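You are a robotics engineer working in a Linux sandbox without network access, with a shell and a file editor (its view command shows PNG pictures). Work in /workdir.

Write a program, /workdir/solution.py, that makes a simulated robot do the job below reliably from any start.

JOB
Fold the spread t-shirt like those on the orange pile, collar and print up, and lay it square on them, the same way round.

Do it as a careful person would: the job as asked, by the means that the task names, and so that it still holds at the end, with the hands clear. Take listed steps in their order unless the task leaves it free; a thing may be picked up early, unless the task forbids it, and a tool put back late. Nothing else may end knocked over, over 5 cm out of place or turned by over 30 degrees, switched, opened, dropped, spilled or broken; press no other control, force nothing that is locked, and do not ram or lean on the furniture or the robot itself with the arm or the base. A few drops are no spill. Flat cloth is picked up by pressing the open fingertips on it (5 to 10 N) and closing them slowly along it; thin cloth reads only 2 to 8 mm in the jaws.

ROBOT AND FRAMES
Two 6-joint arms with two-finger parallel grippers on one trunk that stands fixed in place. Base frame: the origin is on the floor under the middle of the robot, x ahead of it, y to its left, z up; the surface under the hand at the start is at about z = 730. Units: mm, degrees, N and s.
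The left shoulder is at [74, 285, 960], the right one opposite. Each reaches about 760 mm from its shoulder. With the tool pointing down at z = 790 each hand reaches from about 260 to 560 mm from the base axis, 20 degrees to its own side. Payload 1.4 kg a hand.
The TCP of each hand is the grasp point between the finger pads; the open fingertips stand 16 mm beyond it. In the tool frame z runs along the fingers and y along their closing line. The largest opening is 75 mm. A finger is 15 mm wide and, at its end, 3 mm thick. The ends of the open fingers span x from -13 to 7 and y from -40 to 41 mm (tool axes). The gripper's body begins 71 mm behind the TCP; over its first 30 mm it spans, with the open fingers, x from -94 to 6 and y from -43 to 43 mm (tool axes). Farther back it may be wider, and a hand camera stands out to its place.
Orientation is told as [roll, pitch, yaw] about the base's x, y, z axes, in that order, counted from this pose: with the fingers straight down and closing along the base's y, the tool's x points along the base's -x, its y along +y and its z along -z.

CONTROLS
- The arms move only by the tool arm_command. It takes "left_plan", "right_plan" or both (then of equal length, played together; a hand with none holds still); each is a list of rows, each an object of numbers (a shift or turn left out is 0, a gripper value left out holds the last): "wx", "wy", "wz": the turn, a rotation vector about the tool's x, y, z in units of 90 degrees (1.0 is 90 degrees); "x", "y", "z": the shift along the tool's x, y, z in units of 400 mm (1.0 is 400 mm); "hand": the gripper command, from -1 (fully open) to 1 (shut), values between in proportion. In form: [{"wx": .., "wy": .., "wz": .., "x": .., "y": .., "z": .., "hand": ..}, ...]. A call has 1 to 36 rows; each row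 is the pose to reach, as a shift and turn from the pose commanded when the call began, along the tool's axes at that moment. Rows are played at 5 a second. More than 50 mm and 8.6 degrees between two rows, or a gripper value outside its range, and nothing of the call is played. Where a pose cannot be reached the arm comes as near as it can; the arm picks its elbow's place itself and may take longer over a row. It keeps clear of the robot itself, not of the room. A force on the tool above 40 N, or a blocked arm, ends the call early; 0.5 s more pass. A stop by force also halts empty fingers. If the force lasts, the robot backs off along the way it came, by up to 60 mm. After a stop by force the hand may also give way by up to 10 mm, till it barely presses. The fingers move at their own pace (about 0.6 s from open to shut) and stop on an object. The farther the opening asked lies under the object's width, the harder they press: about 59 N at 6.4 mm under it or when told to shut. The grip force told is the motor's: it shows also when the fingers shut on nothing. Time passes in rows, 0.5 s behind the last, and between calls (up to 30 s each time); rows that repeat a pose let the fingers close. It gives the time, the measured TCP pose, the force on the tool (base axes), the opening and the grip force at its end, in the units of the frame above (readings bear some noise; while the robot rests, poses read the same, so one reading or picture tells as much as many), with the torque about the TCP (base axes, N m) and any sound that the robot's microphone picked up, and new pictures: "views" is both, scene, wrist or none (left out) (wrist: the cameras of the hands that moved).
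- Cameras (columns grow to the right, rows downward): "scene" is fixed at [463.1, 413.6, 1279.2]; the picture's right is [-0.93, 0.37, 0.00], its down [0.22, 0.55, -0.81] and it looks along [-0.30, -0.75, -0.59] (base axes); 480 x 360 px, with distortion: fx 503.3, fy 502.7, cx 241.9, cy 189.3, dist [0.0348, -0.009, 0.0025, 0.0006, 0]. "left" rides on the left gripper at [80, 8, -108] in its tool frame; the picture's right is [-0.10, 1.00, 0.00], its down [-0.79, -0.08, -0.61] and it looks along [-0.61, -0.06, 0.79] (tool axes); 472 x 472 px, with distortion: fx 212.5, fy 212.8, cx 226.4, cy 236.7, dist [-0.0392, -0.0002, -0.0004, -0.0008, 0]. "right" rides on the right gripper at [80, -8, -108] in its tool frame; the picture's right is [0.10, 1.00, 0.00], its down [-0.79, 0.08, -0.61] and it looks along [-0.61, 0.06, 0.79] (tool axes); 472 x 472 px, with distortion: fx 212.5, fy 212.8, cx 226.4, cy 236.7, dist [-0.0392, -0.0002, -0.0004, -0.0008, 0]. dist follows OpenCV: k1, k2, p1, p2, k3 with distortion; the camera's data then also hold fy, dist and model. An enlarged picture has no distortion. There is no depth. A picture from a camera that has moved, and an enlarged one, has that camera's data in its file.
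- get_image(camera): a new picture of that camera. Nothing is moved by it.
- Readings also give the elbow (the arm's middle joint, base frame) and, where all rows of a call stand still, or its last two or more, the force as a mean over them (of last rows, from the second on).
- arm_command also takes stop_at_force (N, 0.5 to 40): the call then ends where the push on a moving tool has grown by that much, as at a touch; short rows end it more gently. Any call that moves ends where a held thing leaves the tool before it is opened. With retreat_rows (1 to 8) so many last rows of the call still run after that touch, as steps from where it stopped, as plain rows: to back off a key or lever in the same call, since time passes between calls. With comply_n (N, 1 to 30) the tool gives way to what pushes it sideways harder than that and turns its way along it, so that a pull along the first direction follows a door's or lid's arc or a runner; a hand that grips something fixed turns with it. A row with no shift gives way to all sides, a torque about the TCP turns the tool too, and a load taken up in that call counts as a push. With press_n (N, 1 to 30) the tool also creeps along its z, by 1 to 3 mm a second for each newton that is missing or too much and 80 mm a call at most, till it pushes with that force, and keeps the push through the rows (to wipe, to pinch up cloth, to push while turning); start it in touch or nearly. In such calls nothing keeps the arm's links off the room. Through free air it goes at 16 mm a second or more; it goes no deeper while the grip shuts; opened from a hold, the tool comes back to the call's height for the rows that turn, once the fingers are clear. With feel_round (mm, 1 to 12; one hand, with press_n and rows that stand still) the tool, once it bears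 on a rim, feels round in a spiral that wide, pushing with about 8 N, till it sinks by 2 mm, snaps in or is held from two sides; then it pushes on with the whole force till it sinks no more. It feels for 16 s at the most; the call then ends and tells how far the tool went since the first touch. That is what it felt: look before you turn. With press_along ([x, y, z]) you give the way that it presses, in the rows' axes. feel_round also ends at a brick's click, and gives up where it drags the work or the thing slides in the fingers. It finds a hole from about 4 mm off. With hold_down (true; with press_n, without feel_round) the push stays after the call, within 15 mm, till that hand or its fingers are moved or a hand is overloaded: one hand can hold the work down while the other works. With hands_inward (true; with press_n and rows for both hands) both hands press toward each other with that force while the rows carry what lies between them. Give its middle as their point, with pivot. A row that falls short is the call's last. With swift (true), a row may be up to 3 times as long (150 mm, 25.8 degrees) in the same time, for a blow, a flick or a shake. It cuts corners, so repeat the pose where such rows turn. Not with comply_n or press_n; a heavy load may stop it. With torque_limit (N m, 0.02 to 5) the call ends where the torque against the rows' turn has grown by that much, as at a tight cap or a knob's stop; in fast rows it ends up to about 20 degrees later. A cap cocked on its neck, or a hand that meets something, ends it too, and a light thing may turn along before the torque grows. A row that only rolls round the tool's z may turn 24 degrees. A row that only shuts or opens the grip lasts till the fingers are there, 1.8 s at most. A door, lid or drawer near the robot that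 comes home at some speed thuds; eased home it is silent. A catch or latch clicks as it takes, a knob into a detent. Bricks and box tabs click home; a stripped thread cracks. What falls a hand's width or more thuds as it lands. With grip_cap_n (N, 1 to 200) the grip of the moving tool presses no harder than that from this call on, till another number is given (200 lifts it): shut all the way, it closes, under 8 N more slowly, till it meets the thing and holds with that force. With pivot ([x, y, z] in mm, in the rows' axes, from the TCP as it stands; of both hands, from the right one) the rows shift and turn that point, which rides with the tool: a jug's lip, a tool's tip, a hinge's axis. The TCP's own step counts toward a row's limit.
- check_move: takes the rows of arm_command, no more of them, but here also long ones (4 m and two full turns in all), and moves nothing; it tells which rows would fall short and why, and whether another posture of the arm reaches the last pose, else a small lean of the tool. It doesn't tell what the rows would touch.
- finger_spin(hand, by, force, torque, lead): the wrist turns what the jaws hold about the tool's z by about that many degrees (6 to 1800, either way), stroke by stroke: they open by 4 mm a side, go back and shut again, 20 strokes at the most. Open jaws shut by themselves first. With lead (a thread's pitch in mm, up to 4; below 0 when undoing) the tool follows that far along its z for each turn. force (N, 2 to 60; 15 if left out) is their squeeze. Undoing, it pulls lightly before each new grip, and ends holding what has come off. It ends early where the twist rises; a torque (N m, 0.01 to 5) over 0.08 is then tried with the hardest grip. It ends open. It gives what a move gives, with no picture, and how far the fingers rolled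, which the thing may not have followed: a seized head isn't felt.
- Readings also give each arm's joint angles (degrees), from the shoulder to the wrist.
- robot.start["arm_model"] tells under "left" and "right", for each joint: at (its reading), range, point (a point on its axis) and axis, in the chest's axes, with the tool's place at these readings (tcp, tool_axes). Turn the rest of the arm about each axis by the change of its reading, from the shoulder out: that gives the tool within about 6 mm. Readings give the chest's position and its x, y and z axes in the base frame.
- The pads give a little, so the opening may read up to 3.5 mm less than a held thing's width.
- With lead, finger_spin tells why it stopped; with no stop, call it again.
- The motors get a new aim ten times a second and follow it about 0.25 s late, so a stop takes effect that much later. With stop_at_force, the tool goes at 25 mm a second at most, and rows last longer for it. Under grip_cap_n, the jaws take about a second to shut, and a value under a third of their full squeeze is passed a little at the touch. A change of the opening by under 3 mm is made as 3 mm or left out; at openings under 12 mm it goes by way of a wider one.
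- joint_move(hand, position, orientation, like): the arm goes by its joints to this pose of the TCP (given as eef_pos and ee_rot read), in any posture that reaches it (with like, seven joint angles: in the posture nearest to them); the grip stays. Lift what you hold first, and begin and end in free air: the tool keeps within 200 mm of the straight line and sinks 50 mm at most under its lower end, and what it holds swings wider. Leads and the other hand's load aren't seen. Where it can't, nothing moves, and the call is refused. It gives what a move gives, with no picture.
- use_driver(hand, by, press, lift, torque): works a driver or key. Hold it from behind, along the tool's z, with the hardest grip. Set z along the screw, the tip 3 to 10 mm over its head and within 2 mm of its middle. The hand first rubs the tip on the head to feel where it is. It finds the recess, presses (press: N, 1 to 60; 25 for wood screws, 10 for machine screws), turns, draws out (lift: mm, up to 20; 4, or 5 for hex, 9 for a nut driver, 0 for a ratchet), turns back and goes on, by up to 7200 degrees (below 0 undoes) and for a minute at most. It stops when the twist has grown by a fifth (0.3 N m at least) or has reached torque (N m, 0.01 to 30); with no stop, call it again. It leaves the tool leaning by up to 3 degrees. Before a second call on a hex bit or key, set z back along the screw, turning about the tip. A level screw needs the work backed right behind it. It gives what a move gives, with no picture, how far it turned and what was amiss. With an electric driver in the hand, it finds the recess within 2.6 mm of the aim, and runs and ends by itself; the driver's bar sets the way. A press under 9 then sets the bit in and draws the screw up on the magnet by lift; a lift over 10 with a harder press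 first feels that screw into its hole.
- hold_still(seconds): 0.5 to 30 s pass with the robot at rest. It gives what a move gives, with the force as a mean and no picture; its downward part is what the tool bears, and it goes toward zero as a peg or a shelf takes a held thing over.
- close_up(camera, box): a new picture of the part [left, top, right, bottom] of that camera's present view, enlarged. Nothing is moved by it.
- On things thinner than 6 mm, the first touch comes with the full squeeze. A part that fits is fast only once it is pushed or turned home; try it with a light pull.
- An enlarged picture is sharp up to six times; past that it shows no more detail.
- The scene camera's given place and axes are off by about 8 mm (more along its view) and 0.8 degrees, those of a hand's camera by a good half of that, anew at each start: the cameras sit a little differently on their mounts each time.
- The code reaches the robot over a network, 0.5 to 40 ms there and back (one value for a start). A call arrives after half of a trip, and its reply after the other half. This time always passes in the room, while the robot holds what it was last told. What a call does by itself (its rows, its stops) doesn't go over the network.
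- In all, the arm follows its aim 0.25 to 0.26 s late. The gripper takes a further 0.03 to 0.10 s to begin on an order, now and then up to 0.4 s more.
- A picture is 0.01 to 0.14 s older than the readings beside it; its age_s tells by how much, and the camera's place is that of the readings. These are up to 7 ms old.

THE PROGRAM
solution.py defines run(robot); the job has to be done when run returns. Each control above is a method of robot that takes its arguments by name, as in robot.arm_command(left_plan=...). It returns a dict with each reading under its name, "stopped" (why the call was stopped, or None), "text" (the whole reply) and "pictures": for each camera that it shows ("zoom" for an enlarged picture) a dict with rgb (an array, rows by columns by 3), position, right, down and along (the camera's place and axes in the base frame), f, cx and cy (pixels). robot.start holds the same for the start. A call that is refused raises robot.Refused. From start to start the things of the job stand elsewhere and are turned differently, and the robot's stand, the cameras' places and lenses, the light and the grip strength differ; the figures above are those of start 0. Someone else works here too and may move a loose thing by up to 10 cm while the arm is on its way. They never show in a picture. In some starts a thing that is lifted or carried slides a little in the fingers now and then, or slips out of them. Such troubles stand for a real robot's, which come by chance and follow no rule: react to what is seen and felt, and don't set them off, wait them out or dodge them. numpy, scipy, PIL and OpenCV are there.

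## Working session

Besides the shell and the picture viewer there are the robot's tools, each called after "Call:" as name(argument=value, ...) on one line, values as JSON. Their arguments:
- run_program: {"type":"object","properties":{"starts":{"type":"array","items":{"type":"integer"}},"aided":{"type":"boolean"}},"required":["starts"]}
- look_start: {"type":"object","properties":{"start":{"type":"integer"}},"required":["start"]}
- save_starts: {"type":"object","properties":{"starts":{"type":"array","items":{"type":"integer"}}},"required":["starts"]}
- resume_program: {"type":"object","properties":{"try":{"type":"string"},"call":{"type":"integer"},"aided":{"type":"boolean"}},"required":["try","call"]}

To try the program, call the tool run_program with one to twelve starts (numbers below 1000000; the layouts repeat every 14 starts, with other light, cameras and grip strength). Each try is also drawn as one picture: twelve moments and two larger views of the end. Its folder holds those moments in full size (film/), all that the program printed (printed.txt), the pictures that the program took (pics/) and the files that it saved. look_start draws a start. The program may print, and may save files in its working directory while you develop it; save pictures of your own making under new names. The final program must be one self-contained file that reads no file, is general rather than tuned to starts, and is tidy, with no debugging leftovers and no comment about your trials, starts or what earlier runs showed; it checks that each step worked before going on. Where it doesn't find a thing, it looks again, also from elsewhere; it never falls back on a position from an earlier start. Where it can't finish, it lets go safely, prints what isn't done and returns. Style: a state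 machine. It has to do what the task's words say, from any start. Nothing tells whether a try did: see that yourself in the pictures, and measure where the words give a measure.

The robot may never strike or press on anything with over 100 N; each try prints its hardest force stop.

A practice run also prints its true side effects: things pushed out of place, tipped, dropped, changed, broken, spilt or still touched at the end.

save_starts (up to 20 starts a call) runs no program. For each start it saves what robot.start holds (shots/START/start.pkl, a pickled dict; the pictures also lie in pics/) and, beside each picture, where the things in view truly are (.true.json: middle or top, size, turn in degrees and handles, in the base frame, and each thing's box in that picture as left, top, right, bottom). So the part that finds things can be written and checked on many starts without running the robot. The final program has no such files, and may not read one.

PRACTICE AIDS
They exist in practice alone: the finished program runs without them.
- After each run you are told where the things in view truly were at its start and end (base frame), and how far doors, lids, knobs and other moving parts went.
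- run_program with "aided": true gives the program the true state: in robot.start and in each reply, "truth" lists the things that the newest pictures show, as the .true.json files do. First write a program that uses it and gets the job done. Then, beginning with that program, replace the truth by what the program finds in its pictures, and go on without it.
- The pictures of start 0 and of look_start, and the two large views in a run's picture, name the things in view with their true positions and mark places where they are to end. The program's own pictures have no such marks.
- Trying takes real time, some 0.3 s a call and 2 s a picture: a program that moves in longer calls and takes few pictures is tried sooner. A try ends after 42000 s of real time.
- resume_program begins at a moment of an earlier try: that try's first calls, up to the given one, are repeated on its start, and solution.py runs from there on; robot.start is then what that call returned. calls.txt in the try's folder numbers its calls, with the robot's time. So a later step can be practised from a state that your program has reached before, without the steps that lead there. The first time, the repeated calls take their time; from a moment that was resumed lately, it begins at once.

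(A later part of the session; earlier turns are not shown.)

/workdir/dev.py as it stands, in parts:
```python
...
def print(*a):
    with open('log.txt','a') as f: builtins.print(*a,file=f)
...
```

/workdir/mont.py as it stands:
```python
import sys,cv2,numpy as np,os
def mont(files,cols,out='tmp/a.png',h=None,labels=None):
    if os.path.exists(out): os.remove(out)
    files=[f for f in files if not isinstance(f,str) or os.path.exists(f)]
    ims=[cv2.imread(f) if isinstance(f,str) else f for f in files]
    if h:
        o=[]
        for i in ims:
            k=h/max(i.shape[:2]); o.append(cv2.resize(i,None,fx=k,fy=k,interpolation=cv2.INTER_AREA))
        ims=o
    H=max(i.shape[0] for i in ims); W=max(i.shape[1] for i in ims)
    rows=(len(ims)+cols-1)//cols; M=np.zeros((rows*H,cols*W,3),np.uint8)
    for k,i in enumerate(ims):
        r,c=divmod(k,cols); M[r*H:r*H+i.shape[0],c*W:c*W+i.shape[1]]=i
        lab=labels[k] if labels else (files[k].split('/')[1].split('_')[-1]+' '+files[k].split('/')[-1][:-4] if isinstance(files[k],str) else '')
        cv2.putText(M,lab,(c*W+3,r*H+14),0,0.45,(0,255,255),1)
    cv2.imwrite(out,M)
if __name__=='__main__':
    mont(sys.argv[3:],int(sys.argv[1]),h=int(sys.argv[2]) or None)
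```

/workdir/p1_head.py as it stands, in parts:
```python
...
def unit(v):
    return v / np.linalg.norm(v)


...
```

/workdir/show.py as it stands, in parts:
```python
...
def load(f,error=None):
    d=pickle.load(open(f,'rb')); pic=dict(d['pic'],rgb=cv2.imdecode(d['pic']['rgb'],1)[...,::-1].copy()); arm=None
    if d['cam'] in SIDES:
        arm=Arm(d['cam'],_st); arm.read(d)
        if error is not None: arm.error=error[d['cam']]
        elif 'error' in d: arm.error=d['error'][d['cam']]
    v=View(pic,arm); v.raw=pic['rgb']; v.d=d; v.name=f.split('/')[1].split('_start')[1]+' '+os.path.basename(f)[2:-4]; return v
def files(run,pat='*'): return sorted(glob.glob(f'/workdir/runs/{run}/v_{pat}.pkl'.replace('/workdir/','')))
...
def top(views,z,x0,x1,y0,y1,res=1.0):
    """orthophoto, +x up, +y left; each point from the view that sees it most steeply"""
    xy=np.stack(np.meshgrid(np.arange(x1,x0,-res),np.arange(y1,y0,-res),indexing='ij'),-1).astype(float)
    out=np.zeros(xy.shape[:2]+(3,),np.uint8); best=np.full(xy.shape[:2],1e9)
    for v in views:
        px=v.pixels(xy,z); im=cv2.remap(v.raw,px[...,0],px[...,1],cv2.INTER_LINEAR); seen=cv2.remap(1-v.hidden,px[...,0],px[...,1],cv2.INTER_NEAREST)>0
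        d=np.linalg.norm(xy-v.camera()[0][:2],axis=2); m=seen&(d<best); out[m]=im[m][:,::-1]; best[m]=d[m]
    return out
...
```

```bash
cd /workdir; sed -n 330,700p p5_job.py
```

```text
        self.check_hold(SIDES)
        self.note_look(*SIDES, "scene")
        self.hands.grip(dict.fromkeys(SIDES, opening))
        goals = {side: arm.goal for side, arm in self.arms.items()}
        self.hands.move({side: [self.arms[side].holding(p + R @ FINGERTIP + at(np.multiply(sweep, share), z), R)
                                for share, z in ((0.5, lift), (1, lift), (1.1, 35), (0.5, 110))]
                         for side, (p, R) in goals.items()}, step=28.0)

    def drag(self, side, route):
        other = SIDES[side == "left"]
        self.hands.go({side: raised(route[0], HOVER), other: PARK[other]}, {side: SHUT})
        self.hands.press({side: route[0]}, 4.0)
        arm = self.arms[side]
        depth = arm.told[0][2] - arm.nudged(*route[0], -arm.error[:6])[0][2]
        told = [arm.nudged(*raised(pose, depth), -arm.error[:6]) for pose in route[1:]]
        self.hands.send(subdivide({side: arm.told}, {side: told}, 22.0, 7.5))
        arm.goal = route[-1]
        self.hands.go({side: raised(route[-1], HOVER)}, step=35.0)

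    def flip_poses(self, shirts):
        return {side: self.arms[side].touching(at(place(shirt, FLIP_GRIPS[side]), CLOTH), wrap(shirt[2]))
                for side, shirt in shirts.items()}

    def ready_to_flip(self):
        poses = self.flip_poses(dict.fromkeys(SIDES, self.shirt))
        if not all(poses.values()) or gap(self.arms, poses) < 45 or any(R[2, 2] > -0.92 for _, R in poses.values()):
            return False
        closer = {side: (p + (0, inward, 0), R) for (side, (p, R)), inward in zip(poses.items(), (-10, 10))}
        return self.hands.possible({side: self.approach(side, pose) + [pose] for side, pose in closer.items()})

    def bite(self):
        """Slide one finger under the fold of the halved shirt and close the other on it from above."""
        arm, yaw, out = self.arms["right"], self.shirt[2] + 90, heading(self.shirt[2])
        across, spot = tool(yaw, 0, BITE_ROLL)[:, 1] * OPEN / 2, place(self.shirt, (self.shirt[3] + 15, 0))
        if depth_in(folded_shape(self.pile)[0], [spot])[0] > -35:
            raise Trouble("the fold lies too close to the pile")
        pose = arm.touching(at(spot, TABLE + 1) + across, yaw, roll=BITE_ROLL)
        self.track(self.hover({"right": pose})["right"])
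        self.hands.go({"right": raised(pose, 45)})
        self.hands.press({"right": pose}, 3.0)
        skimming = raised(pose, arm.tip[2] - (pose[0] + pose[1] @ FINGERTIP)[2] + BITE_CLEARANCE)
        self.hands.go({"right": raised(skimming, 12)})
        self.hands.go({"right": skimming})
        self.note_look("right")
        self.hands.go({"right": (skimming[0] - at(out, 0) * BITE_SLIDE, skimming[1])}, step=12.0)
        shares = np.linspace(0, 1, 7)[1:]
        p, R = arm.goal
        self.hands.send({"right": arm.aims([(p - across * (1, 1, 0.75) * share, R) for share in shares])},
                        {"right": OPEN * (1 - shares)})
        self.hands.grip({"right": SHUT})
        self.note_look("right")
        arm.goal = arm.pose
        self.check_hold(["right"], "the fingers did not catch the fold")

    def stroke(self, start, direction):
        """Smooth the laid shirt: one finger holds it down while the other, a little higher, brushes outward."""
        arm, sign = self.arms["right"], 1 if direction % 360 < 180 else -1
        pose = arm.touching(at(start, PILE_TOP + STROKE_HEIGHT), direction % 180 - 90, roll=sign * STROKE_ROLL)
        if pose is None:
            return
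        p, R = pose
        widths = np.linspace(STROKE_OPENING, OPEN, 7)[1:]
        self.hands.go({"right": raised((p, R), 55)}, {"right": STROKE_OPENING})
        self.hands.press({"right": (p, R)}, STROKE_FORCE)
        self.hands.slide({"right": [sign * R[:, 1] * (width - STROKE_OPENING) / 2 for width in widths]}, {"right": widths})
        self.hands.go({"right": raised(arm.goal, 55)}, step=28.0)

    def let_go(self):
        """Set down what is held, open the hands and take them up and apart."""
        def move_tips(shifts):
            self.hands.go({side: self.arms[side].holding(self.arms[side].tip + shift, self.arms[side].goal[1])
                           for side, shift in shifts.items()}, step=25.0)

        def drop(tip):
            over_pile = self.pile is not None and np.linalg.norm(tip[:2] - self.pile_middle) < 190
            return UP * min((PILE_TOP if over_pile else TABLE) + 30 - tip[2], 3)

        holding = {side: drop(arm.tip) for side, arm in self.arms.items() if arm.opening < 10}
        if holding:
            move_tips(holding)
            self.hands.grip(dict.fromkeys(holding, 40.0))
        for level, apart in ((TABLE + 70, 0), (PILE_TOP + 110, 50)):
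            move_tips({side: (0, sign * apart, max(level - self.arms[side].tip[2], 0)) for side, sign in zip(SIDES, (1, -1))})
        self.hands.reset()
        self.hands.go(PARK, dict.fromkeys(SIDES, OPEN))

    # ------------------------------------------------------------ states

    def survey(self):
        first, self.first = self.first, []
        for spot in SURVEY_SPOTS:
            views = self.overview(spot)
            pose = search(views, mirrored(PATTERN), CLOTH, range(-180, 180, 6))[0]
            self.shirt = fit(spread_shape, pose, [40, 40, 10], views, rough=20.0)[0]
            self.note("spread", self.shirt, likeness(views, *self.outline()))
            if likeness(views, *self.outline()) > 0.5:
                break
        else:
            raise Trouble("no spread shirt is to be seen")
        x, y = np.clip(place(self.shirt, MIDDLE), (380, -60), (480, 120))
        views += self.look_at({"left": (at((x, y + 130), CLOTH), -70, 340), "right": (at((x, y - 130), CLOTH), 70, 340)})
        views += self.look_at({"left": (at((x + 60, y + 150), CLOTH), 35, 280),
                               "right": (at((x - 40, y - 150), CLOTH), -30, 280)})
        self.shirt, errors, agree = fit(spread_shape, self.shirt, [40, 40, 10], first + views, learn=True)
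        self.note("calibrated", self.shirt, agree, *errors.values())
        if any(share < 0.6 for share, view in zip(agree, first + views) if view.arm and len(view.edge) > 60):
            raise Trouble("the pictures of the shirt do not agree")
        for arm, error in errors.items():
            arm.error = error
            arm.goal = arm.pose
        self.find_pile()
        return "shift"

    def shift(self):
        self.locate(self.without_pile(self.overview(self.middle())), [40, 40, 10], swing=60)
        if self.ready_to_flip():
            return "flip"
        middle = place(self.shirt, MIDDLE)
        goal = np.array([np.clip(middle[0], 445, 470), max(np.clip(middle[1], 0, 100), self.pile_middle[1] + 360)])
        spots = np.array([(u, v * sign) for u, v in DRAG_SPOTS for sign in (1, -1)], float)
        moves = np.array([heading(a) * d for a in range(0, 360, 10) for d in range(40, 281, 20)])
        uv, move = np.repeat(spots, len(moves), 0), np.tile(moves, (len(spots), 1))
        xy = place(self.shirt, uv)
        ends, angles = dragged(self.shirt, xy, move)
        length = np.linalg.norm(move, axis=1)
        pushing = ((mirrored(PATTERN)[:, None] - uv) * local(np.r_[0, 0, self.shirt[2]], move)).sum(2).max(0) / length
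        cost = ((((ends - goal) / [18, 45]) ** 2).sum(1) + (wrap(angles - READY_ANGLE) / 7) ** 2
                + (length / 120) ** 2 + (pushing / 90) ** 2)
        self.drags += 1
        for k in np.argsort(cost)[:400 if self.drags <= MOST_DRAGS else 0]:
            for side, arm in self.arms.items():
                yaw = bearing(xy[k] + move[k] / 2 - arm.base[:2])
                route = [arm.touching(at(xy[k] + move[k] * share, CLOTH), yaw, 34) for share in (0, 0.5, 1)]
                if all(route) and min(p[0] for p, _ in route) > 265:
                    self.note("drag", side, uv[k], move[k], ends[k], angles[k], cost[k])
                    self.drag(side, route)
                    self.shirt = np.r_[place(np.r_[ends[k], angles[k]], -MIDDLE), angles[k]]
                    return "shift"
        raise Trouble("the shirt cannot be slid within reach")

    def flip(self):
        poses = self.flip_poses(dict.fromkeys(SIDES, self.shirt))
        closer = self.flip_poses({side: self.track(view) for side, view in self.hover(poses).items()})
        self.pinch({side: closer[side] or poses[side] for side in SIDES}, FLIP_OPENING, dict.fromkeys(SIDES, (0, 0)))
        self.check_hold(SIDES, "the fingers did not catch the cloth")
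        left, right = (self.arms[side].tip[:2] for side in SIDES)
        middle, angle, half = (left + right) / 2, bearing(left - right), np.linalg.norm(left - right) / 2 + 1.5

        def follow(stations, **pace):
            self.hands.move({side: [self.arms[side].holding(at(xy + sign * half * heading(yaw), z), tool(yaw))
                                    for xy, z, yaw in stations] for side, sign in zip(SIDES, (1, -1))}, **pace)
            self.check_hold(SIDES)

        hang = np.array([HANG[0], WORK_Y])
        follow([(middle, 790, angle)], step=25.0)
        follow([(middle + (hang - middle) * share, z, angle + (90 - angle) * spun)
                for share, z, spun in ((0, 900, 0.2), (0.2, 1000, 0.6), (0.5, HANG[1], 0.9), (1, HANG[1], 1))], step=32.0, rest=2)
        self.note_look("scene")
        follow([(np.array([x, WORK_Y]), z, 90) for x, z in LAY], step=27.0)
        self.release(45.0, lift=10.0)
        self.shape = flipped_shape
        self.shirt = np.array([LAY[-1][0] + 27 - FOLD, WORK_Y - 215, 90, FOLD, FOLD])
        return "side"

    def side(self):
        self.locate(self.without_pile(self.overview((400, self.middle()[1]))), [30, 30, 8, 15, 15])
        top, bottom = np.clip(WIDTH - self.shirt[3:5] - (0, 4), FOLD - 9, (FOLD + 5, FOLD + 2))
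        holds = self.take_edges(SIDE_EDGES, 1.0)
        self.shirt[:2] += np.mean([self.arms[side].tip[:2] - place(self.shirt, uv) - offset
                                   for side, (uv, offset) in holds.items()], axis=0)
        routes = {}
        for side, edge in SIDE_EDGES.items():
            u, v = edge.uv - heading(edge.outward) * edge.bite
            fold = top + (bottom - top) * u / LENGTH + SIDE_LOOP[side]
            routes[side] = [self.arms[side].holding(
                at(place(self.shirt, (u, fold + (v - fold) * np.cos(a))), CLOTH + 14 * a / np.pi + max(v - fold, 35) * 0.75 * np.sin(a)),
                tool(self.shirt[2] + edge.yaw * np.cos(a))) for a in np.radians([40, 65, 90, 115, 140, 160, 180])]
        self.hands.move(routes, step=25.0)
        self.release(36.0, heading(self.shirt[2] - 90) * 40)
        self.shape, self.shirt = strip_shape, np.r_[self.shirt, top, bottom]
        return "halve"

    def halve(self):
        self.locate(self.without_pile(self.overview(self.middle())), [20, 20, 5, 8, 8, 20, 20])
        top, bottom = (self.shirt[5:7] - self.shirt[3:5]) / 2
        width = self.shirt[3:7].sum() / 2
        holds = self.take_shoulders()
        self.note("grips", *[x for hold in holds.values() for x in hold])
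        shoulders = np.mean([hold.uv[0] for hold in holds.values()])
        line = np.r_[place(self.shirt, (0, top)), self.shirt[2] + np.degrees((bottom - top) / LENGTH)]
        draw = LENGTH - (HEM_Y - line[1]) / heading(line[2])[1]
        hem = np.r_[place(line, (LENGTH - draw, 0)), line[2]]

        def station(side, back, height, attitudes, lead=0):
            """A hand that holds the cloth nearer to the collar keeps farther from the fold, so that both sides are taut."""
            u, v = holds[side].uv
            back, height = (back, height) + unit(np.array([back - DEPTH, height])) * (shoulders - u + lead * LEAD[side])
            return self.arms[side].holding(at(place(hem, (-back, v - top + SPREAD[side])), CLOTH + height),
                                           attitude(hem[2] - 90, *attitudes[side]))

        def follow(stations, **pace):
            self.hands.move({side: [station(side, *point) for point in stations] for side in SIDES}, step=25.0, **pace)
            self.check_hold(SIDES)

        lifted = LENGTH - draw - shoulders + 15
        follow([(lifted, 35, RISING, 1), ((lifted + DRAW[0]) / 2, DRAW[1] * 0.7, ALOFT, 1), (*DRAW, ALOFT, 1), (*DRAW, ALOFT, 1)]
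               + [(*point, ALOFT) for point in ARC_UP], rest=1)
        hem = self.find_hem(hem)
        follow([(*point, ALOFT) for point in ARC_DOWN] + [(*LANDED, LANDING)])
        self.release(36.0, heading(hem[2]) * 15, 25.0)
        self.shape = folded_shape
        self.shirt = np.r_[hem[:2], hem[2] - 180, DEPTH, width + 4, CLOTH + 12]
        self.hands.go({"left": self.arms["left"].holding(self.arms["left"].tip + (0, 150, 60), tool(-10))})
        self.hands.go({"left": PARK["left"]})
        return "carry"

    def carry(self):
        self.find_pile()
        views = [view for yaw, ahead in ((0, 0), (45, 40))
                 for view in self.look_at({"right": (at(place(self.shirt, (DEPTH / 2 + ahead, 0)), CLOTH), yaw, 290)})]
        self.locate(self.without_pile(views), [20, 20, 5, 12, 8, 1])
        self.bite()
        arm = self.arms["right"]
        yaw, spin = self.shirt[2] + 90, wrap(self.pile[2] - self.shirt[2]) - TRAIL
        self.note("bite", *((self.shirt[3], 0) + local(self.shirt, arm.tip[:2]) * (-1, 1)))
        route = ([(arm.tip[:2] + heading(self.shirt[2]) * 25, 25, 0, BITE_ROLL)]
                 + [(place(self.pile, uv), *rest) for uv, *rest in CARRYING])
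        self.hands.move({"right": [arm.holding(at(xy, TABLE + z), tool(yaw + spin * share, 0, roll)) for xy, z, share, roll in route]},
                        step=28.0, rest=1)
        self.check_hold(["right"])
        return "lay"

    def lay(self):
        arm = self.arms["right"]
        self.follow_pile()

        def laying(uv, z, most):
            """The hand rolls toward the robot no farther than the robot's stand allows."""
            tip = at(place(self.pile, np.add(uv, (self.pile[3], 0))), PILE_TOP + z)
            for roll in np.arange(most, -36, -5):
                R = tool(self.pile[2] + 90 - TRAIL, 0, roll)
                if arm.clears(tip - R @ FINGERTIP, R):
                    break
            return arm.holding(tip, R)

        self.hands.move({"right": [laying(*point) for point in LAYING]}, step=20.0)
        self.check_hold(["right"])
        self.note_look("right", "scene")
        self.hands.grip({"right": 40.0})
        p, R = arm.goal
        back = p + R @ FINGERTIP - R[:, 2] * 40 + at(heading(self.pile[2]), 0) * 8
        self.hands.move({"right": [arm.holding(back, R), arm.holding(back + UP * 90, R)]}, step=20.0)
        return "smooth"

    def smooth(self):
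        laid = self.find_laid()
        for uv, direction in STROKES:
            self.stroke(place(laid, np.add(uv, (laid[3], 0))), laid[2] + direction)
        return "inspect"

    def inspect(self):
        laid = self.find_laid()
        self.hands.go(PARK)
        self.note_look("scene")
        top, below = (local(self.pile, folded_shape(shirt)[0]) for shirt in (laid, self.pile))
        edges = np.abs(np.r_[top.min(0) - below.min(0), top.max(0) - below.max(0)]).max()
        size = np.abs(laid[3:5] - self.pile[3:5]).max()
        verdict = "Done" if max(edges, size) <= TOLERANCE else "Not done neatly"
        print(f"{verdict}: the shirt lies on the pile, its size off by {size:.0f} mm and its edges by up to {edges:.0f} mm")
        return None

    def recover(self):
        """Let go, see what form the shirt is in, and go on from there."""
        self.let_go()
        if self.pile is None:
            return "survey"
        for spot in SURVEY_SPOTS:
            views, found = self.without_pile(self.overview(spot)), []
            for state, (shape, sizes, angles) in FORMS.items():
                shirt = np.r_[search(views, *shape(np.r_[0, 0, 0, sizes]), angles)[0], sizes]
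                shirt = fit(shape, shirt, [20, 20, 6] + [8] * len(sizes), views, rough=20.0)[0]
                found.append((likeness(views, *shape(shirt)), state, shape, shirt))
            self.note("forms", *[(state, round(like, 2)) for like, state, _, _ in found])
            like, state, shape, shirt = max(found, key=lambda entry: entry[0])
            if like > 0.75:
                self.shape, self.shirt = shape, shirt
                return state
        return "inspect" if {"carry", "lay", "smooth", "inspect"} & set(self.setbacks) else "give_up"

    def give_up(self):
        print("Not done:", next(LEFT_TO_DO[state] for state in reversed(self.setbacks) if state in LEFT_TO_DO))
        self.let_go()
        return None


def run(robot):
    job, state = Job(robot), "survey"
    while state:
        state = job.step(state)
```

```bash
cd /workdir; cat t40.py; cat wrap.py; du -sh runs; ls runs/043_start124 runs/038_start112; ls shots | head -30
```

```text
# final state against the pile (stated size), from the truth kept with the last picture
import sys,pickle,glob,numpy as np
for run in sys.argv[1:]:
  rows=[]
  for d in sorted(glob.glob(f'runs/{run}_start*'),key=lambda d:int(d.split('start')[1])):
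    f=sorted(glob.glob(d+'/v_*carry_right.pkl')); g=sorted(glob.glob(d+'/v_*inspect_right.pkl'))
    if not g: continue
    T=pickle.load(open(f[0],'rb'))['truth']; p=max([t for t in T if 'size' in t],key=lambda t:t['centre'][2])
    T=pickle.load(open(g[0],'rb'))['truth']; s=[t for t in T if 'neck' in t][0]
    c=np.array(s['corners'])[:,:2]-p['centre'][:2]; m=np.array(s['centre'][:2])-p['centre'][:2]; n=np.array(s['neck'][:2])-p['centre'][:2]; h=np.array(s['own_corners'])[:2,:2]-p['centre'][:2]
    rows.append(np.r_[m,c.min(0),c.max(0),n,s['top_z']])
    print(d.split('start')[1],'mid',m.round(),'x %4.0f %4.0f y %4.0f %4.0f'%(c[:,0].min(),c[:,0].max(),c[:,1].min(),c[:,1].max()),'neck',n.round(),'hem',h.round().tolist(),'top',s['top_z'])
  print('mean',np.mean(rows,0).round(),'sd',np.std(rows,0).round())
print(p); print(s)
"""Development wrapper: logs, pickles and variants around core.py."""
import os, pickle, time, traceback, glob, re, shutil
import numpy as np, cv2
import core
np.set_printoptions(precision=1,suppress=True,linewidth=200)
def log(*a):
    with open('log.txt','a') as f: print(*[round(float(x),2) if isinstance(x,float) else x for x in a],file=f)
class Spy:
    def __init__(s,robot): s.r=robot; s.start=robot.start; s.Refused=robot.Refused; s.job=None; s.state='start'; s.n=0; s.k=0; s.trace=[]; s.t0=time.time(); s.last=robot.start; s.keep(robot.start)
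    def keep(s,rep):
        for name,pic in (rep.get('pictures') or {}).items():
            d={k:v for k,v in rep.items() if k not in('pictures','text','arm_model')}; d['cam']=name
            d['pic']=dict(pic,rgb=cv2.imencode('.png',pic['rgb'][...,::-1])[1])
            if s.job: d['error']={h:a.error.copy() for h,a in s.job.arms.items()}
            pickle.dump(d,open('v_%03d_%s_%s.pkl'%(s.k,s.state,name),'wb')); s.k+=1
        for t in rep.get('truth') or []:
            if 'neck' in t:
                now=np.r_[t['centre'],t['top_z'],t['neck'],np.ravel([c[:2] for c in t['own_corners']])].astype(int)
                if np.abs(now-s.__dict__.get('tr',0)).max()>2: s.tr=now; log('      T mid',now[:3],'top',now[3],'neck',now[4:7],'hem',now[7:11],'slv',now[11:])
                break
    def __getattr__(s,name):
        f=getattr(s.r,name)
        def call(**kw):
            s.n+=1
            try: rep=f(**kw)
            except s.Refused as e: log('REFUSED',name,e); raise
            if name=='get_image': pass
            elif name=='check_move': log('  check',rep['text'][:200]); return rep
            elif name=='joint_move': log('  joint_move',kw['hand'],rep['stopped'])
            else:
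                out=[]
                for h in core.SIDES:
                    if h+'_plan' in kw:
                        a=s.job.arms[h]; r=kw[h+'_plan'][-1]; p,R=a.told
                        told=(p+R@np.array([r['x'],r['y'],r['z']])*400,R@core.turn(np.array([r['wx'],r['wy'],r['wz']])*90))
                        a.read(rep); s.trace.append(dict(n=s.n,state=s.state,side=h,told=told,before=a.told,reading=a.reading,goal=a.goal,pose=a.pose,F=rep[h+'_force'],M=rep[h+'_wrist_torque'],press='press_n' in kw,rows=len(kw[h+'_plan']),op=rep[h+'_opening'],stop=rep['stopped']))
                        out.append('%s tip%s err%s told%s F%s op %.1f/%.0f'%(h[0],a.tip.round().astype(int).tolist(),(a.pose[0]-a.goal[0]).round().astype(int).tolist(),(told[0]-a.reading[0]).round().astype(int).tolist(),np.round(rep[h+'_force']).astype(int).tolist(),rep[h+'_opening'],rep[h+'_grip_force']))
                log('  #%d t%.1f r%d %s%s'%(s.n,rep['time_s'],time.time()-s.t0,'P ' if 'press_n' in kw else '',' | '.join(out).replace(', ',',')),'STOP '+rep['stopped'] if rep['stopped'] else '')
                pickle.dump(s.trace,open('trace.pkl','wb'))
            s.last={**{k:v for k,v in s.last.items() if k not in('pictures','truth')},**rep}; s.keep(s.last)
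            return rep
        return call
SOURCE='*'
def key(rep): return '%.1f_%.1f_%.1f'%(rep['time_s'],rep['left_eef_pos'][0],rep['right_eef_pos'][0])
def main(robot,vary=None,until=None):
    start=int(re.search(r'start(\d+)',os.getcwd()).group(1)); shutil.copy(core.__file__,'core_used.py')
    if vary: log('variant',vary(start))
    core.Job.note=lambda self,*a: log('  >',*a); core.Job.note_look=lambda self,*c: self.hands.look(*c)
    spy=Spy(robot); state='survey'
    if robot.start['time_s']>1:
        saved=[pickle.load(open(f,'rb')) for f in glob.glob('/workdir/runs/%s_start%d/state_*.pkl'%(SOURCE,start))]
        t,state,blob=min(saved,key=lambda d:abs(d[0]-robot.start['time_s'])); job=pickle.loads(blob); job.hands.robot=spy; log('resumed',t,robot.start['time_s'],state)
    else: job=core.Job(spy)
    spy.job=job; n=0
    try:
        while state and state!=until and n<40:
            log('==',state,'after call',spy.n); spy.state=state; n+=1
            job.hands.robot=None; pickle.dump((spy.last['time_s'],state,pickle.dumps(job)),open('state_%02d_%s.pkl'%(n,state),'wb')); job.hands.robot=spy
            state=job.step(state) if hasattr(job,'step') else getattr(job,state)()
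    except Exception as e:
        log(traceback.format_exc()); print(state,repr(e)[:150])
    print('end',state,'t=%.0f real=%.0f'%(spy.last['time_s'],time.time()-spy.t0))
7.1G	runs
runs/038_start112:
calls.txt
core_used.py
film.png
log.txt
printed.txt
solution.py
state_01_survey.pkl
state_02_shift.pkl
state_03_shift.pkl
state_04_flip.pkl
state_05_side.pkl
state_06_halve.pkl
state_07_carry.pkl
state_08_smooth.pkl
state_09_inspect.pkl
trace.pkl
v_000_start_scene.pkl
v_001_start_right.pkl
v_002_start_left.pkl
v_003_survey_left.pkl
v_004_survey_right.pkl
v_005_survey_scene.pkl
v_006_survey_left.pkl
v_007_survey_right.pkl
v_008_survey_left.pkl
v_009_survey_right.pkl
v_010_survey_right.pkl
v_011_survey_right.pkl
v_012_shift_left.pkl
v_013_shift_right.pkl
v_014_shift_scene.pkl
v_015_shift_left.pkl
v_016_shift_right.pkl
v_017_shift_scene.pkl
v_018_flip_left.pkl
v_019_flip_right.pkl
v_020_flip_left.pkl
v_021_flip_right.pkl
v_022_flip_left.pkl
v_023_flip_right.pkl
v_024_flip_scene.pkl
v_025_flip_left.pkl
v_026_flip_right.pkl
v_027_flip_scene.pkl
v_028_side_left.pkl
v_029_side_right.pkl
v_030_side_scene.pkl
v_031_side_left.pkl
v_032_side_right.pkl
v_033_side_left.pkl
v_034_side_right.pkl
v_035_side_left.pkl
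v_036_side_right.pkl
v_037_side_left.pkl
v_038_side_right.pkl
v_039_side_scene.pkl
v_040_halve_left.pkl
v_041_halve_right.pkl
v_042_halve_scene.pkl
v_043_halve_left.pkl
v_044_halve_left.pkl
v_045_halve_left.pkl
v_046_halve_right.pkl
v_047_halve_right.pkl
v_048_halve_right.pkl
v_049_halve_left.pkl
v_050_halve_left.pkl
v_051_halve_right.pkl
v_052_halve_scene.pkl
v_053_carry_right.pkl
v_054_carry_right.pkl
v_055_carry_right.pkl
v_056_carry_right.pkl
v_057_carry_right.pkl
v_058_carry_right.pkl
v_059_carry_right.pkl
v_060_carry_right.pkl
v_061_carry_scene.pkl
v_062_carry_right.pkl
v_063_carry_scene.pkl
v_064_smooth_right.pkl
v_065_smooth_right.pkl
v_066_inspect_right.pkl
v_067_inspect_right.pkl
v_068_inspect_scene.pkl
zoom_1.png
zoom_2.png

runs/043_start124:
calls.txt
film.png
printed.txt
solution.py
0
1
10
11
12
13
2
3
4
5
6
7
8
9
```

```bash
cd /workdir; python t40.py 038; cat tmp/sol_038.py; cat t31.py
```

```text
112 mid [-10.  -1.] x  -90  107 y  -92   83 neck [70. -1.] hem [[103.0, 27.0], [97.0, -35.0]] top 826.0
113 mid [-8. -2.] x  -90  105 y  -89   87 neck [70.  0.] hem [[96.0, 32.0], [88.0, -21.0]] top 828.0
114 mid [-2. -5.] x  -86  122 y  -95   84 neck [ 62. -17.] hem [[119.0, 47.0], [121.0, -19.0]] top 822.0
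115 mid [-12.   0.] x -101   98 y  -97   92 neck [ 72. -19.] hem [[89.0, 23.0], [81.0, -42.0]] top 826.0
117 mid [-18.   1.] x -100  102 y  -83   81 neck [58.  6.] hem [[97.0, 30.0], [88.0, -18.0]] top 825.0
118 mid [-14.   6.] x  -99   96 y  -85   93 neck [72. 15.] hem [[86.0, 45.0], [87.0, -23.0]] top 826.0
119 mid [-4. -4.] x  -92  103 y  -92   74 neck [74.  3.] hem [[101.0, 20.0], [96.0, -33.0]] top 834.0
120 mid [-7. -1.] x  -89  114 y  -90   87 neck [ 65. -13.] hem [[107.0, 21.0], [103.0, -35.0]] top 824.0
121 mid [-13.  -3.] x  -95  109 y  -91   80 neck [57.  1.] hem [[103.0, 25.0], [107.0, -37.0]] top 824.0
122 mid [-6. -1.] x  -90   91 y  -89   88 neck [ 77. -15.] hem [[77.0, 19.0], [88.0, -30.0]] top 837.0
123 mid [-11.  -8.] x  -92  100 y -100   81 neck [ 68. -10.] hem [[90.0, 19.0], [93.0, -47.0]] top 827.0
mean [-10.  -2. -93. -91. 104.  85.  68.  -5. 827.] sd [ 4.  3.  5.  5.  8.  5.  6. 10.  4.]
{'name': 'folded orange t-shirt', 'centre': [362.0, -371.0, 781.0], 'size': [180.0, 199.0, 20.0], 'yaw': -90.0, 'tilt': 0, 'foot_top_z': [771.0, 791.0]}
{'name': 'orange t-shirt', 'centre': [351.0, -379.0, 802.0], 'corners': [[271.0, -462.0, 804.0], [454.0, -471.0, 795.0], [462.0, -299.0, 791.0], [270.0, -290.0, 797.0]], 'top_z': 827.0, 'own_corners': [[452.0, -352.0, 801.0], [455.0, -418.0, 799.0], [375.0, -346.0, 804.0], [340.0, -354.0, 796.0]], 'lies_open': 0.3, 'neck': [430.0, -381.0, 797.0]}
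import sys; sys.path.insert(0,'/workdir')
import wrap, core, cv2, numpy as np
def both(*st): return [x for (u,v),d in st for x in (((u,v),d),((u,-v),-d))]
S=[both(((-70,10),90),((-78,55),170)),both(((-50,10),90),((-75,10),100)),both(((-55,10),90))]
find_laid=core.Job.find_laid; count=[0]
def zoomed(job):
    try: return find_laid(job)
    finally:
        count[0]+=1
        if hasattr(job.hands.robot,'r'): cv2.imwrite('zoom_%d.png'%count[0],job.hands.robot.r.close_up(camera='right',box=[90,0,380,290])['pictures']['zoom']['rgb'][...,::-1])
core.Job.find_laid=zoomed
def vary(s):
    core.STROKES=S[s%3]; return s%3
def run(robot): wrap.main(robot,vary)
# end views of a clean run from pics/: top view before and after smoothing (t31.py RUN top|oblique|bundle)
import sys,glob,json,cv2,numpy as np
from core import *
from show import top
from mont import mont
run,kind=sys.argv[1:3]; ims=[];lab=[]
def pic(f):
    d=json.load(open(f[:-3]+'json')); d['rgb']=cv2.imread(f)[...,::-1].copy(); v=View(d); v.raw=d['rgb']; return v
for d in sorted(glob.glob(f'runs/{run}_start*'),key=lambda d:int(d.split('start')[1])):
    s=d.split('start')[1]
    if len(sys.argv)>3 and s not in sys.argv[3:]: continue
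    fs=sorted(glob.glob(d+'/pics/*_right.png'))
    if kind=='oblique':
        ims.append(cv2.resize(pic(fs[-1]).raw[:260,90:370,::-1],None,fx=1.15,fy=1.15,interpolation=cv2.INTER_CUBIC)); lab.append(s)
    elif kind=='top':
        p=pic(fs[-9]); g=find_folded(p,PILE_FORM); g=fit(folded_shape,g,[20,20,10,10,10,1],[p])[0]; c=place(g,(g[3]/2,0))
        for f in (fs[-4],fs[-2]):
            im=top([pic(f)],816,c[0]-140,c[0]+140,c[1]-135,c[1]+135,1.25)
            P=folded_shape(g)[0]; cv2.polylines(im,[np.c_[(c[1]+135-P[:,1])/1.25,(c[0]+140-P[:,0])/1.25].astype(np.int32)],True,(255,255,0)); ims.append(im); lab.append(s)
    else:
        ims.append(pic(fs[-7]).raw[:260,90:370,::-1]); lab.append(s)
mont(ims,6 if kind=='top' else 4,labels=lab)
```

```bash
cd /workdir; cat > t47.py <<'EOF'
# neck's lateral offset in the shirt's own box, stage by stage (aided runs)
import sys,pickle,glob,numpy as np
def T(f): return [t for t in pickle.load(open(f,'rb'))['truth'] if 'neck' in t]
def own(s):
    c=np.array(s['corners'])[:,:2]; m=c.mean(0); n=np.array(s['neck'][:2])-m
    e=[c[1]-c[0],c[2]-c[1]]; e=[x/np.linalg.norm(x) for x in e]; L=[np.linalg.norm(c[1]-c[0]),np.linalg.norm(c[2]-c[1])]
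    k=int(abs(n@e[1])>abs(n@e[0])); u=e[k]*np.sign(n@e[k]); v=np.array([-u[1],u[0]])
    h=np.array(s['own_corners'])[:2,:2]-m
    return '%3.0fx%3.0f a%4.0f n%4.0f,%3.0f h%4.0f,%3.0f t%3.0f'%(L[k],L[1-k],np.degrees(np.arctan2(u[1],u[0])),n@u,n@v,(h@u).mean(),(h@v).mean(),s['top_z']-(791 if s['centre'][2]>780 else 730))
for run in sys.argv[1:]:
  for d in sorted(glob.glob(f'runs/{run}_start*'),key=lambda d:int(d.split('start')[1])):
    out=[]
    for pat,k in (('halve_left',0),('carry_right',2),('smooth_right',0),('inspect_right',0)):
        f=sorted(glob.glob(d+f'/v_*{pat}.pkl'))
        s=T(f[k]) if len(f)>k else []
        out.append(own(s[0]) if s else '-')
    print(d.split('start')[1].rjust(3),' | '.join(out))
EOF
python t47.py 024 038
```

```text
 30 367x157 a -87 n 194, -3 h-182, -2 t 24 | 171x175 a 105 n  83, -5 h  85, -3 t 40 | 178x165 a   4 n  75, -5 h  86,  0 t 43 | 180x166 a   3 n  73, -3 h  88,  1 t 33
 87 366x154 a -91 n 187,  7 h-183,-24 t 27 | 162x183 a 102 n  79, -1 h  87, 17 t 41 | 182x185 a   1 n  66, -7 h  90, 14 t 42 | 172x188 a  -0 n  62,-23 h  89, 14 t 42
 88 370x147 a -88 n 191,  5 h-185, -7 t 26 | 175x166 a 101 n  87, -4 h  86,  2 t 43 | 184x175 a  -1 n  73, -1 h  90, -2 t 38 | 186x178 a  -1 n  73,  4 h  93, -3 t 32
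 89 371x170 a -89 n 195,  1 h-178,-10 t 26 | 168x179 a 101 n  90,  2 h  79,  6 t 47 | 178x170 a  -2 n  74, -9 h  80,  5 t 48 | 173x169 a  -1 n  72, -8 h  84,  2 t 38
 90 365x169 a -91 n 193,  1 h-181, -6 t 23 | 168x171 a  88 n  85,  7 h  88,  6 t 40 | 195x169 a  -2 n  65,  1 h  92,  5 t 38 | 195x168 a  -2 n  62,  0 h  93,  5 t 33
 91 366x166 a -86 n 195, -2 h-176,  4 t 30 | 170x182 a  93 n  77,  6 h  80, -4 t 37 | 179x168 a   1 n  71, 10 h  86, -4 t 36 | 179x169 a   1 n  69, 11 h  87, -4 t 33
 92 370x175 a -87 n 198,  2 h-177, -2 t 29 | 179x173 a  99 n  71, -6 h  88,  5 t 48 | 186x169 a   2 n  62, -3 h  90,  5 t 44 | 186x169 a   3 n  62, -2 h  91,  5 t 41
 93 371x162 a -90 n 193,  7 h-182, -9 t 34 | 172x173 a  97 n  74,  6 h  85,  2 t 43 | 175x170 a   1 n  73, 11 h  88,  2 t 43 | 175x167 a   3 n  68, 20 h  90,  3 t 33
 94 374x162 a -88 n 194,  7 h-182, -9 t 42 | 160x172 a 102 n  23, -9 h  80,  6 t 53 | 161x171 a   6 n  78, -3 h  81,  5 t 44 | 164x171 a   6 n  78,  5 h  84,  6 t 36
 95 369x157 a -93 n 197,  9 h-173,  6 t 27 | 169x179 a  89 n  86, -5 h  78, -1 t 49 | 184x168 a   2 n  67,-10 h  85,  0 t 43 | 186x169 a   2 n  67, -7 h  87,  1 t 32
 96 372x151 a -88 n 191,  4 h-182,  2 t 38 | 181x172 a  92 n  82, -5 h  89, -4 t 42 | 192x175 a  -1 n  66, -1 h  93, -1 t 44 | 190x176 a  -1 n  59,  1 h  94, -2 t 38
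 97 370x156 a -86 n 193,  1 h-172,  1 t 36 | 166x170 a 107 n  19, -1 h  74, -2 t 54 | 175x161 a   2 n  73,  2 h  81,  0 t 44 | 176x161 a   3 n  72,  4 h  82, -0 t 36
112 374x125 a -92 n 187, -0 h-191,-23 t 28 | 167x171 a  94 n  63,  6 h  85,  7 t 45 | 193x165 a  -1 n  62,  4 h  91,  4 t 43 | 197x165 a  -3 n  63,  7 h  93,  6 t 35
113 369x160 a -90 n 193, -5 h-171, -7 t 26 | 172x173 a  91 n  66,  0 h  81,  9 t 39 | 191x163 a  -2 n  63,  3 h  84, 10 t 37 | 193x163 a  -2 n  63,  4 h  85, 10 t 37
114 378x117 a -87 n 185,  4 h-193,-23 t 44 | 198x178 a  87 n  55,-23 h 100, 13 t 37 | 205x157 a   6 n  42,-21 h 105,  6 t 37 | 202x155 a   7 n  43,-19 h 104,  5 t 31
115 373x150 a -88 n 192,  6 h-184,-12 t 37 | 163x171 a 100 n  49, -9 h  85,  6 t 57 | 185x171 a  -4 n  82,-11 h  89,  0 t 36 | 186x172 a  -6 n  77, -9 h  89,  2 t 35
116 367x129 a -89 n 191, -8 h-184,-11 t 36 | - | - | -
117 375x153 a -89 n 192, -2 h-177, -8 t 29 | 167x166 a  98 n  75,  1 h  84,  6 t 40 | 190x164 a  -0 n  58,  6 h  91,  9 t 36 | 191x164 a   0 n  57,  8 h  91,  8 t 34
118 368x156 a -88 n 192,  9 h-182, -9 t 30 | 164x171 a  94 n  69, 16 h  87,  7 t 45 | 177x172 a   1 n  72, 11 h  86,  7 t 44 | 179x171 a   2 n  72, 10 h  87,  6 t 35
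119 365x168 a -95 n 188,  2 h-184, -9 t 33 | 164x167 a  91 n  68, 11 h  85,  1 t 45 | 179x158 a   2 n  67,  7 h  90, -2 t 43 | 178x158 a   3 n  67,  8 h  91, -3 t 43
120 368x160 a -87 n 191, -4 h-181, -3 t 24 | 177x162 a  92 n  61, -4 h  87, -0 t 47 | 193x160 a  -4 n  55, -6 h  93,  3 t 39 | 193x162 a  -5 n  54, -5 h  93,  4 t 33
121 369x163 a -94 n 190,  2 h-182, -9 t 31 | 177x170 a  84 n  70,  7 h  86,  4 t 40 | 194x164 a  -2 n  49, 10 h  97,  3 t 36 | 196x164 a  -2 n  49,  8 h  97,  3 t 33
122 371x164 a -90 n 192,  6 h-180, -4 t 28 | 154x179 a  93 n  21, -9 h  76, -1 t 54 | 165x162 a   0 n  73,-13 h  78, -2 t 46 | 170x162 a   0 n  74,-12 h  80, -2 t 46
123 366x169 a -89 n 195,  1 h-179, -5 t 28 | 172x171 a  92 n  85,  6 h  85,  3 t 38 | 183x171 a  -3 n  65, -0 h  88,  0 t 40 | 183x172 a  -3 n  66,  3 h  89, -0 t 36
```

```bash
cd /workdir; cat show.py; cat mont.py; cat t34.py; sed -n 1,120p p3_vision.py
```

```text
import pickle,glob,sys,os,cv2,numpy as np
from core import *
from mont import mont
np.set_printoptions(precision=1,suppress=True,linewidth=200)
_st=pickle.load(open('/workdir/shots/0/start.pkl','rb'))
def load(f,error=None):
    d=pickle.load(open(f,'rb')); pic=dict(d['pic'],rgb=cv2.imdecode(d['pic']['rgb'],1)[...,::-1].copy()); arm=None
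    if d['cam'] in SIDES:
        arm=Arm(d['cam'],_st); arm.read(d)
        if error is not None: arm.error=error[d['cam']]
        elif 'error' in d: arm.error=d['error'][d['cam']]
    v=View(pic,arm); v.raw=pic['rgb']; v.d=d; v.name=f.split('/')[1].split('_start')[1]+' '+os.path.basename(f)[2:-4]; return v
def files(run,pat='*'): return sorted(glob.glob(f'/workdir/runs/{run}/v_{pat}.pkl'.replace('/workdir/','')))
def draw(v,shapes=(),edges=True):
    im=v.raw[...,::-1].copy()
    if edges and len(v.edge):
        for p in v.pixels(v.ground(v.edge,733),733): cv2.circle(im,(int(round(p[0])),int(round(p[1]))),1,(0,255,0),-1)
    for poly,z in shapes:
        pts=np.vstack([np.linspace(a,b,12) for a,b in zip(poly,np.roll(poly,-1,0))]); px=v.pixels(pts,z)
        for a,b in zip(px[:-1],px[1:]):
            if a[0]!=-9 and b[0]!=-9: cv2.line(im,tuple(np.round(a).astype(int).tolist()),tuple(np.round(b).astype(int).tolist()),(255,255,0),1)
    return im
def top(views,z,x0,x1,y0,y1,res=1.0):
    """orthophoto, +x up, +y left; each point from the view that sees it most steeply"""
    xy=np.stack(np.meshgrid(np.arange(x1,x0,-res),np.arange(y1,y0,-res),indexing='ij'),-1).astype(float)
    out=np.zeros(xy.shape[:2]+(3,),np.uint8); best=np.full(xy.shape[:2],1e9)
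    for v in views:
        px=v.pixels(xy,z); im=cv2.remap(v.raw,px[...,0],px[...,1],cv2.INTER_LINEAR); seen=cv2.remap(1-v.hidden,px[...,0],px[...,1],cv2.INTER_NEAREST)>0
        d=np.linalg.norm(xy-v.camera()[0][:2],axis=2); m=seen&(d<best); out[m]=im[m][:,::-1]; best[m]=d[m]
    return out
if __name__=='__main__':
    vs=[load(f) for a in sys.argv[3:] for f in files(*a.split(':'))]
    mont([v.raw[...,::-1] for v in vs],int(sys.argv[1]),h=int(sys.argv[2]) or None,labels=[v.name for v in vs])
import sys,cv2,numpy as np,os
def mont(files,cols,out='tmp/a.png',h=None,labels=None):
    if os.path.exists(out): os.remove(out)
    files=[f for f in files if not isinstance(f,str) or os.path.exists(f)]
    ims=[cv2.imread(f) if isinstance(f,str) else f for f in files]
    if h:
        o=[]
        for i in ims:
            k=h/max(i.shape[:2]); o.append(cv2.resize(i,None,fx=k,fy=k,interpolation=cv2.INTER_AREA))
        ims=o
    H=max(i.shape[0] for i in ims); W=max(i.shape[1] for i in ims)
    rows=(len(ims)+cols-1)//cols; M=np.zeros((rows*H,cols*W,3),np.uint8)
    for k,i in enumerate(ims):
        r,c=divmod(k,cols); M[r*H:r*H+i.shape[0],c*W:c*W+i.shape[1]]=i
        lab=labels[k] if labels else (files[k].split('/')[1].split('_')[-1]+' '+files[k].split('/')[-1][:-4] if isinstance(files[k],str) else '')
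        cv2.putText(M,lab,(c*W+3,r*H+14),0,0.45,(0,255,255),1)
    cv2.imwrite(out,M)
if __name__=='__main__':
    mont(sys.argv[3:],int(sys.argv[1]),h=int(sys.argv[2]) or None)
# laid shirt of any tries: t34.py DIR... (top view before smoothing, oblique; and after, if strokes were made)
from show import *
import re
ims=[];lab=[]
for d in sys.argv[1:]:
    fs=files(d,'*smooth_right'); es=files(d,'*inspect_right'); c=files(d,'*carry_right') or files('024_start'+d.split('start')[1],'*carry_right')
    T=[t for t in pickle.load(open(c[0],'rb'))['truth'] if 'size' in t] or [t for t in pickle.load(open(c[1],'rb'))['truth'] if 'size' in t]
    pc=np.array(T[0]['centre'][:2])
    use=[fs[0]]+([es[-2]] if os.environ.get('AFTER') else [])
    for f in use:
        v=load(f); im=top([v],812,pc[0]-140,pc[0]+140,pc[1]-135,pc[1]+135,.88)
        cv2.rectangle(im,(int(45/.88),int(40.5/.88)),(int(225/.88),int(239.5/.88)),(255,255,0))
        t=[t for t in v.d['truth'] if 'neck' in t][0]
        ims.append(im); lab.append('%s top %d'%(d.replace('_start',' '),t['top_z']-790))
    v=load(es[-1] if os.environ.get('AFTER') else fs[min(1,len(fs)-1)]); ims.append(cv2.resize(v.raw[:270,100:360,::-1],im.shape[1::-1],interpolation=cv2.INTER_CUBIC)); lab.append('')
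mont(ims,3 if os.environ.get('AFTER') else 4,labels=lab)

# ---------------------------------------------------------------- pictures

ARM_SPREAD = np.array([1.0, 1.0, 1.8, 2.5, 2.2, 2.2, 0.6, 0.6, 0.6, 4.0, 4.0, 4.0])
HAND_VIEW_SPREAD = np.array([0.5, 0.5, 0.4, 2.5, 2.5, 2.5])
SCENE_VIEW_SPREAD = np.array([0.7, 0.7, 0.7, 7.0, 7.0, 7.0])
FINGER_OUTLINES = ([(155, 190), (192, 190), (188, 300), (30, 310), (70, 265)],
                   [(268, 190), (305, 190), (385, 265), (420, 310), (268, 300)])
SHUT_FINGER_OUTLINE = [(185, 188), (275, 188), (360, 300), (100, 300)]


class View:
    """One picture: its orange patches, their outlines as rays, and the camera's place."""

    def __init__(self, picture, arm=None):
        self.arm = arm
        self.origin = np.array(picture["position"], float)
        self.axes = np.array([picture["right"], picture["down"], picture["along"]], float).T
        self.lens = np.array([[picture["f"], 0, picture["cx"]],
                              [0, picture.get("fy", picture["f"]), picture["cy"]], [0, 0, 1]])
        self.distortion = np.array(picture.get("dist", np.zeros(5)), float)
        self.rgb = cv2.GaussianBlur(picture["rgb"].astype(np.float32), (0, 0), 0.7)
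        self.hidden = np.zeros(self.rgb.shape[:2], np.uint8)
        self.spread = SCENE_VIEW_SPREAD
        if arm:
            self.spread = HAND_VIEW_SPREAD
            R = arm.reading[1]
            mount = np.block([[R, np.zeros((3, 3))], [np.zeros((3, 3)), R]])
            self.coupling = np.hstack([arm.twists(*arm.reading, self.origin), mount])
            self.hidden[298:] = 1
            for outline in FINGER_OUTLINES if arm.opening > 70 else [SHUT_FINGER_OUTLINE]:
                cv2.fillPoly(self.hidden, [np.array(outline)], 1)
            if 15 < arm.opening <= 70:
                cv2.fillPoly(self.hidden, [cv2.convexHull(np.vstack(FINGER_OUTLINES))], 1)
        orange = self.orange()
        contours = [c for c in cv2.findContours(orange, cv2.RETR_EXTERNAL, cv2.CHAIN_APPROX_NONE)[0]
                    if cv2.contourArea(c) > 200]
        self.cloth = cv2.drawContours(np.zeros_like(orange), contours, -1, 1, -1)
        self.printed = cv2.erode(self.cloth, np.ones((7, 7), np.uint8)) & (1 - orange)
        self.edge = self.rays(np.vstack([np.zeros((0, 2))] + [self.refine(c[:, 0]) for c in contours])[::3])

    def orange(self):
        """The pixels that are much warmer than the grey table; glare pales the cloth, so bright ones need less."""
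        red, green, blue = np.moveaxis(self.rgb, 2, 0)
        warmth = (red - blue) / (red + green + blue + 12)
        grey = (warmth < 0.14) & (red + green + blue > 200) & (self.hidden == 0)
        cast = np.median(warmth[grey]) if grey.sum() > 500 else 0.0
        least = cast + np.interp(red, [40, 100, 190, 235], [0.25, 0.19, 0.165, 0.125])
        found = (warmth > least) & (red > 1.08 * green) & (self.hidden == 0)
        return cv2.morphologyEx(found.astype(np.uint8), cv2.MORPH_OPEN, np.ones((3, 3), np.uint8))

    def refine(self, contour):
        """Sub-pixel points where the cloth borders on the table."""
        along = (np.roll(contour, -3, 0) - np.roll(contour, 3, 0)).astype(float)
        normal = along[:, ::-1] * [-1, 1] / (np.linalg.norm(along, axis=1)[:, None] + 1e-9)
        steps = np.arange(-4, 4.1, 0.5)
        grid = (contour[:, None] + normal[:, None] * steps[:, None]).astype(np.float32)
        profile = cv2.remap(self.rgb, grid[..., 0], grid[..., 1], cv2.INTER_LINEAR)
        inner, outer = profile[:, :3].mean(1), profile[:, -2:].mean(1)
        cast = (outer[:, 0] + 3) / (outer[:, 2] + 3)
        tint = profile[..., 0] - np.clip(cast, 0.6, 1.6)[:, None] * profile[..., 2]
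        high, low = tint[:, :3].mean(1), tint[:, -2:].mean(1)
        share = np.clip((tint - low[:, None]) / np.maximum(high - low, 1)[:, None], 0, 1)
        offset = steps[0] - 0.25 + 0.5 * share.sum(1)
        fringe = cv2.dilate(np.pad(self.hidden, 1, constant_values=1), np.ones((9, 9), np.uint8))[1:-1, 1:-1]
        good = ((high - low > 15) & (cast < 1.6) & (np.abs(offset) < 2.5) & (outer.sum(1) > 0.4 * inner.sum(1))
                & (fringe[contour[:, 1], contour[:, 0]] == 0))
        return (contour + normal * offset[:, None])[good]

    def rays(self, pixels):
        if len(pixels) == 0:
            return np.zeros((0, 3))
        flat = cv2.undistortPoints(np.asarray(pixels, float).reshape(-1, 1, 2), self.lens, self.distortion)[:, 0]
        return np.c_[flat, np.ones(len(flat))]

    def error(self):
        return self.coupling @ self.arm.error if self.arm else np.zeros(6)

    def camera(self, error=None):
        error = self.error() if error is None else error
        return self.origin + error[3:], turn(error[:3]) @ self.axes

    def ground(self, rays, z, error=None):
        """Where rays meet the level z."""
        origin, axes = self.camera(error)
        d = rays @ axes.T
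        return origin[:2] + d[:, :2] * ((z - origin[2]) / np.minimum(d[:, 2:], -0.02))

    def pixels(self, xy, z):
        """Where points on the level z appear; far off the picture if they are out of view."""
        origin, axes = self.camera()
        d = (np.concatenate([xy, np.full_like(xy[..., :1], z)], axis=-1) - origin) @ axes
        flat = d[..., :2] / np.maximum(d[..., 2:], 1.0)
        r2 = (flat ** 2).sum(-1, keepdims=True)
        k1, k2 = self.distortion[:2]
        pixel = flat * (1 + k1 * r2 + k2 * r2 ** 2) * self.lens.diagonal()[:2] + self.lens[:2, 2]
        pixel[(r2[..., 0] > 3.5) | (d[..., 2] < 1)] = -9
        return pixel.astype(np.float32)

    def sample(self, image, xy, z):
        """The image's values at a grid of points on the level z, and which of them are in sight."""
        pixel = self.pixels(xy, z)
        return tuple(cv2.remap(layer, pixel[..., 0], pixel[..., 1], cv2.INTER_NEAREST)
                     for layer in (image, 1 - self.hidden))

    def evidence(self, xy, z):
        """1 where the grid shows cloth, -1 where it shows something else, 0 where it is hidden."""
        cloth, seen = self.sample(self.cloth, xy, z)
        return (2.0 * cloth - 1) * seen

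    def ignore(self, polygon, z):
        """Forget what lies within or close to a polygon."""
        height, width = self.hidden.shape
        rows, columns = np.mgrid[2:height:4, 2:width:4]
        near = depth_in(polygon, self.ground(self.rays(np.c_[columns.ravel(), rows.ravel()]), z)) > -20
        near = cv2.resize(near.reshape(rows.shape).astype(np.uint8), (width, height), interpolation=cv2.INTER_NEAREST)
        self.hidden |= near
        self.cloth &= 1 - near
        self.edge = self.edge[depth_in(polygon, self.ground(self.edge, z)) <= -20]
```

```bash
cd /workdir; cat > t48.py <<'EOF'
# end state from above with the truth's box (white), +15 mm (red), pile's stated box (cyan): t48.py RUN [starts]
from show import *
run=sys.argv[1]; ims=[];lab=[]
for d in sorted(glob.glob(f'runs/{run}_start*'),key=lambda d:int(d.split('start')[1])):
    d=d[5:]
    if len(sys.argv)>2 and d.split('start')[1] not in sys.argv[2:]: continue
    es=files(d,'*inspect_right'); c=files(d,'*_right')
    if not es: continue
    T=[t for f in c for t in pickle.load(open(f,'rb')).get('truth') or [] if 'size' in t]
    p=max(T[::-1],key=lambda t:t['centre'][2]); pc=np.array(p['centre'][:2])
    v=load(es[-2]); r=.8
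    im=top([v],808,pc[0]-145,pc[0]+145,pc[1]-140,pc[1]+140,r)
    def px(P): return np.c_[(pc[1]+140-P[:,1])/r,(pc[0]+145-P[:,0])/r].astype(np.int32)
    t=[t for t in v.d['truth'] if 'neck' in t][0]; C=np.array(t['corners'])[:,:2]; m=C.mean(0)
    a,b=C[1]-C[0],C[2]-C[1]; G=np.array([m+s*(a/2+15*unit(a))+q*(b/2+15*unit(b)) for s,q in((-1,-1),(1,-1),(1,1),(-1,1))])
    cv2.polylines(im,[px(C)],True,(255,255,255)); cv2.polylines(im,[px(G)],True,(0,0,255))
    for P in [t['neck']]+t['own_corners'][:2]: cv2.circle(im,tuple(px(np.array([P[:2]]))[0].tolist()),3,(0,255,0),-1)
    ims.append(im); lab.append('%s top %d'%(d.replace('_start',' '),t['top_z']-791))
mont(ims,4,labels=lab)
EOF
python t48.py 038
```

```text
(no output)
```

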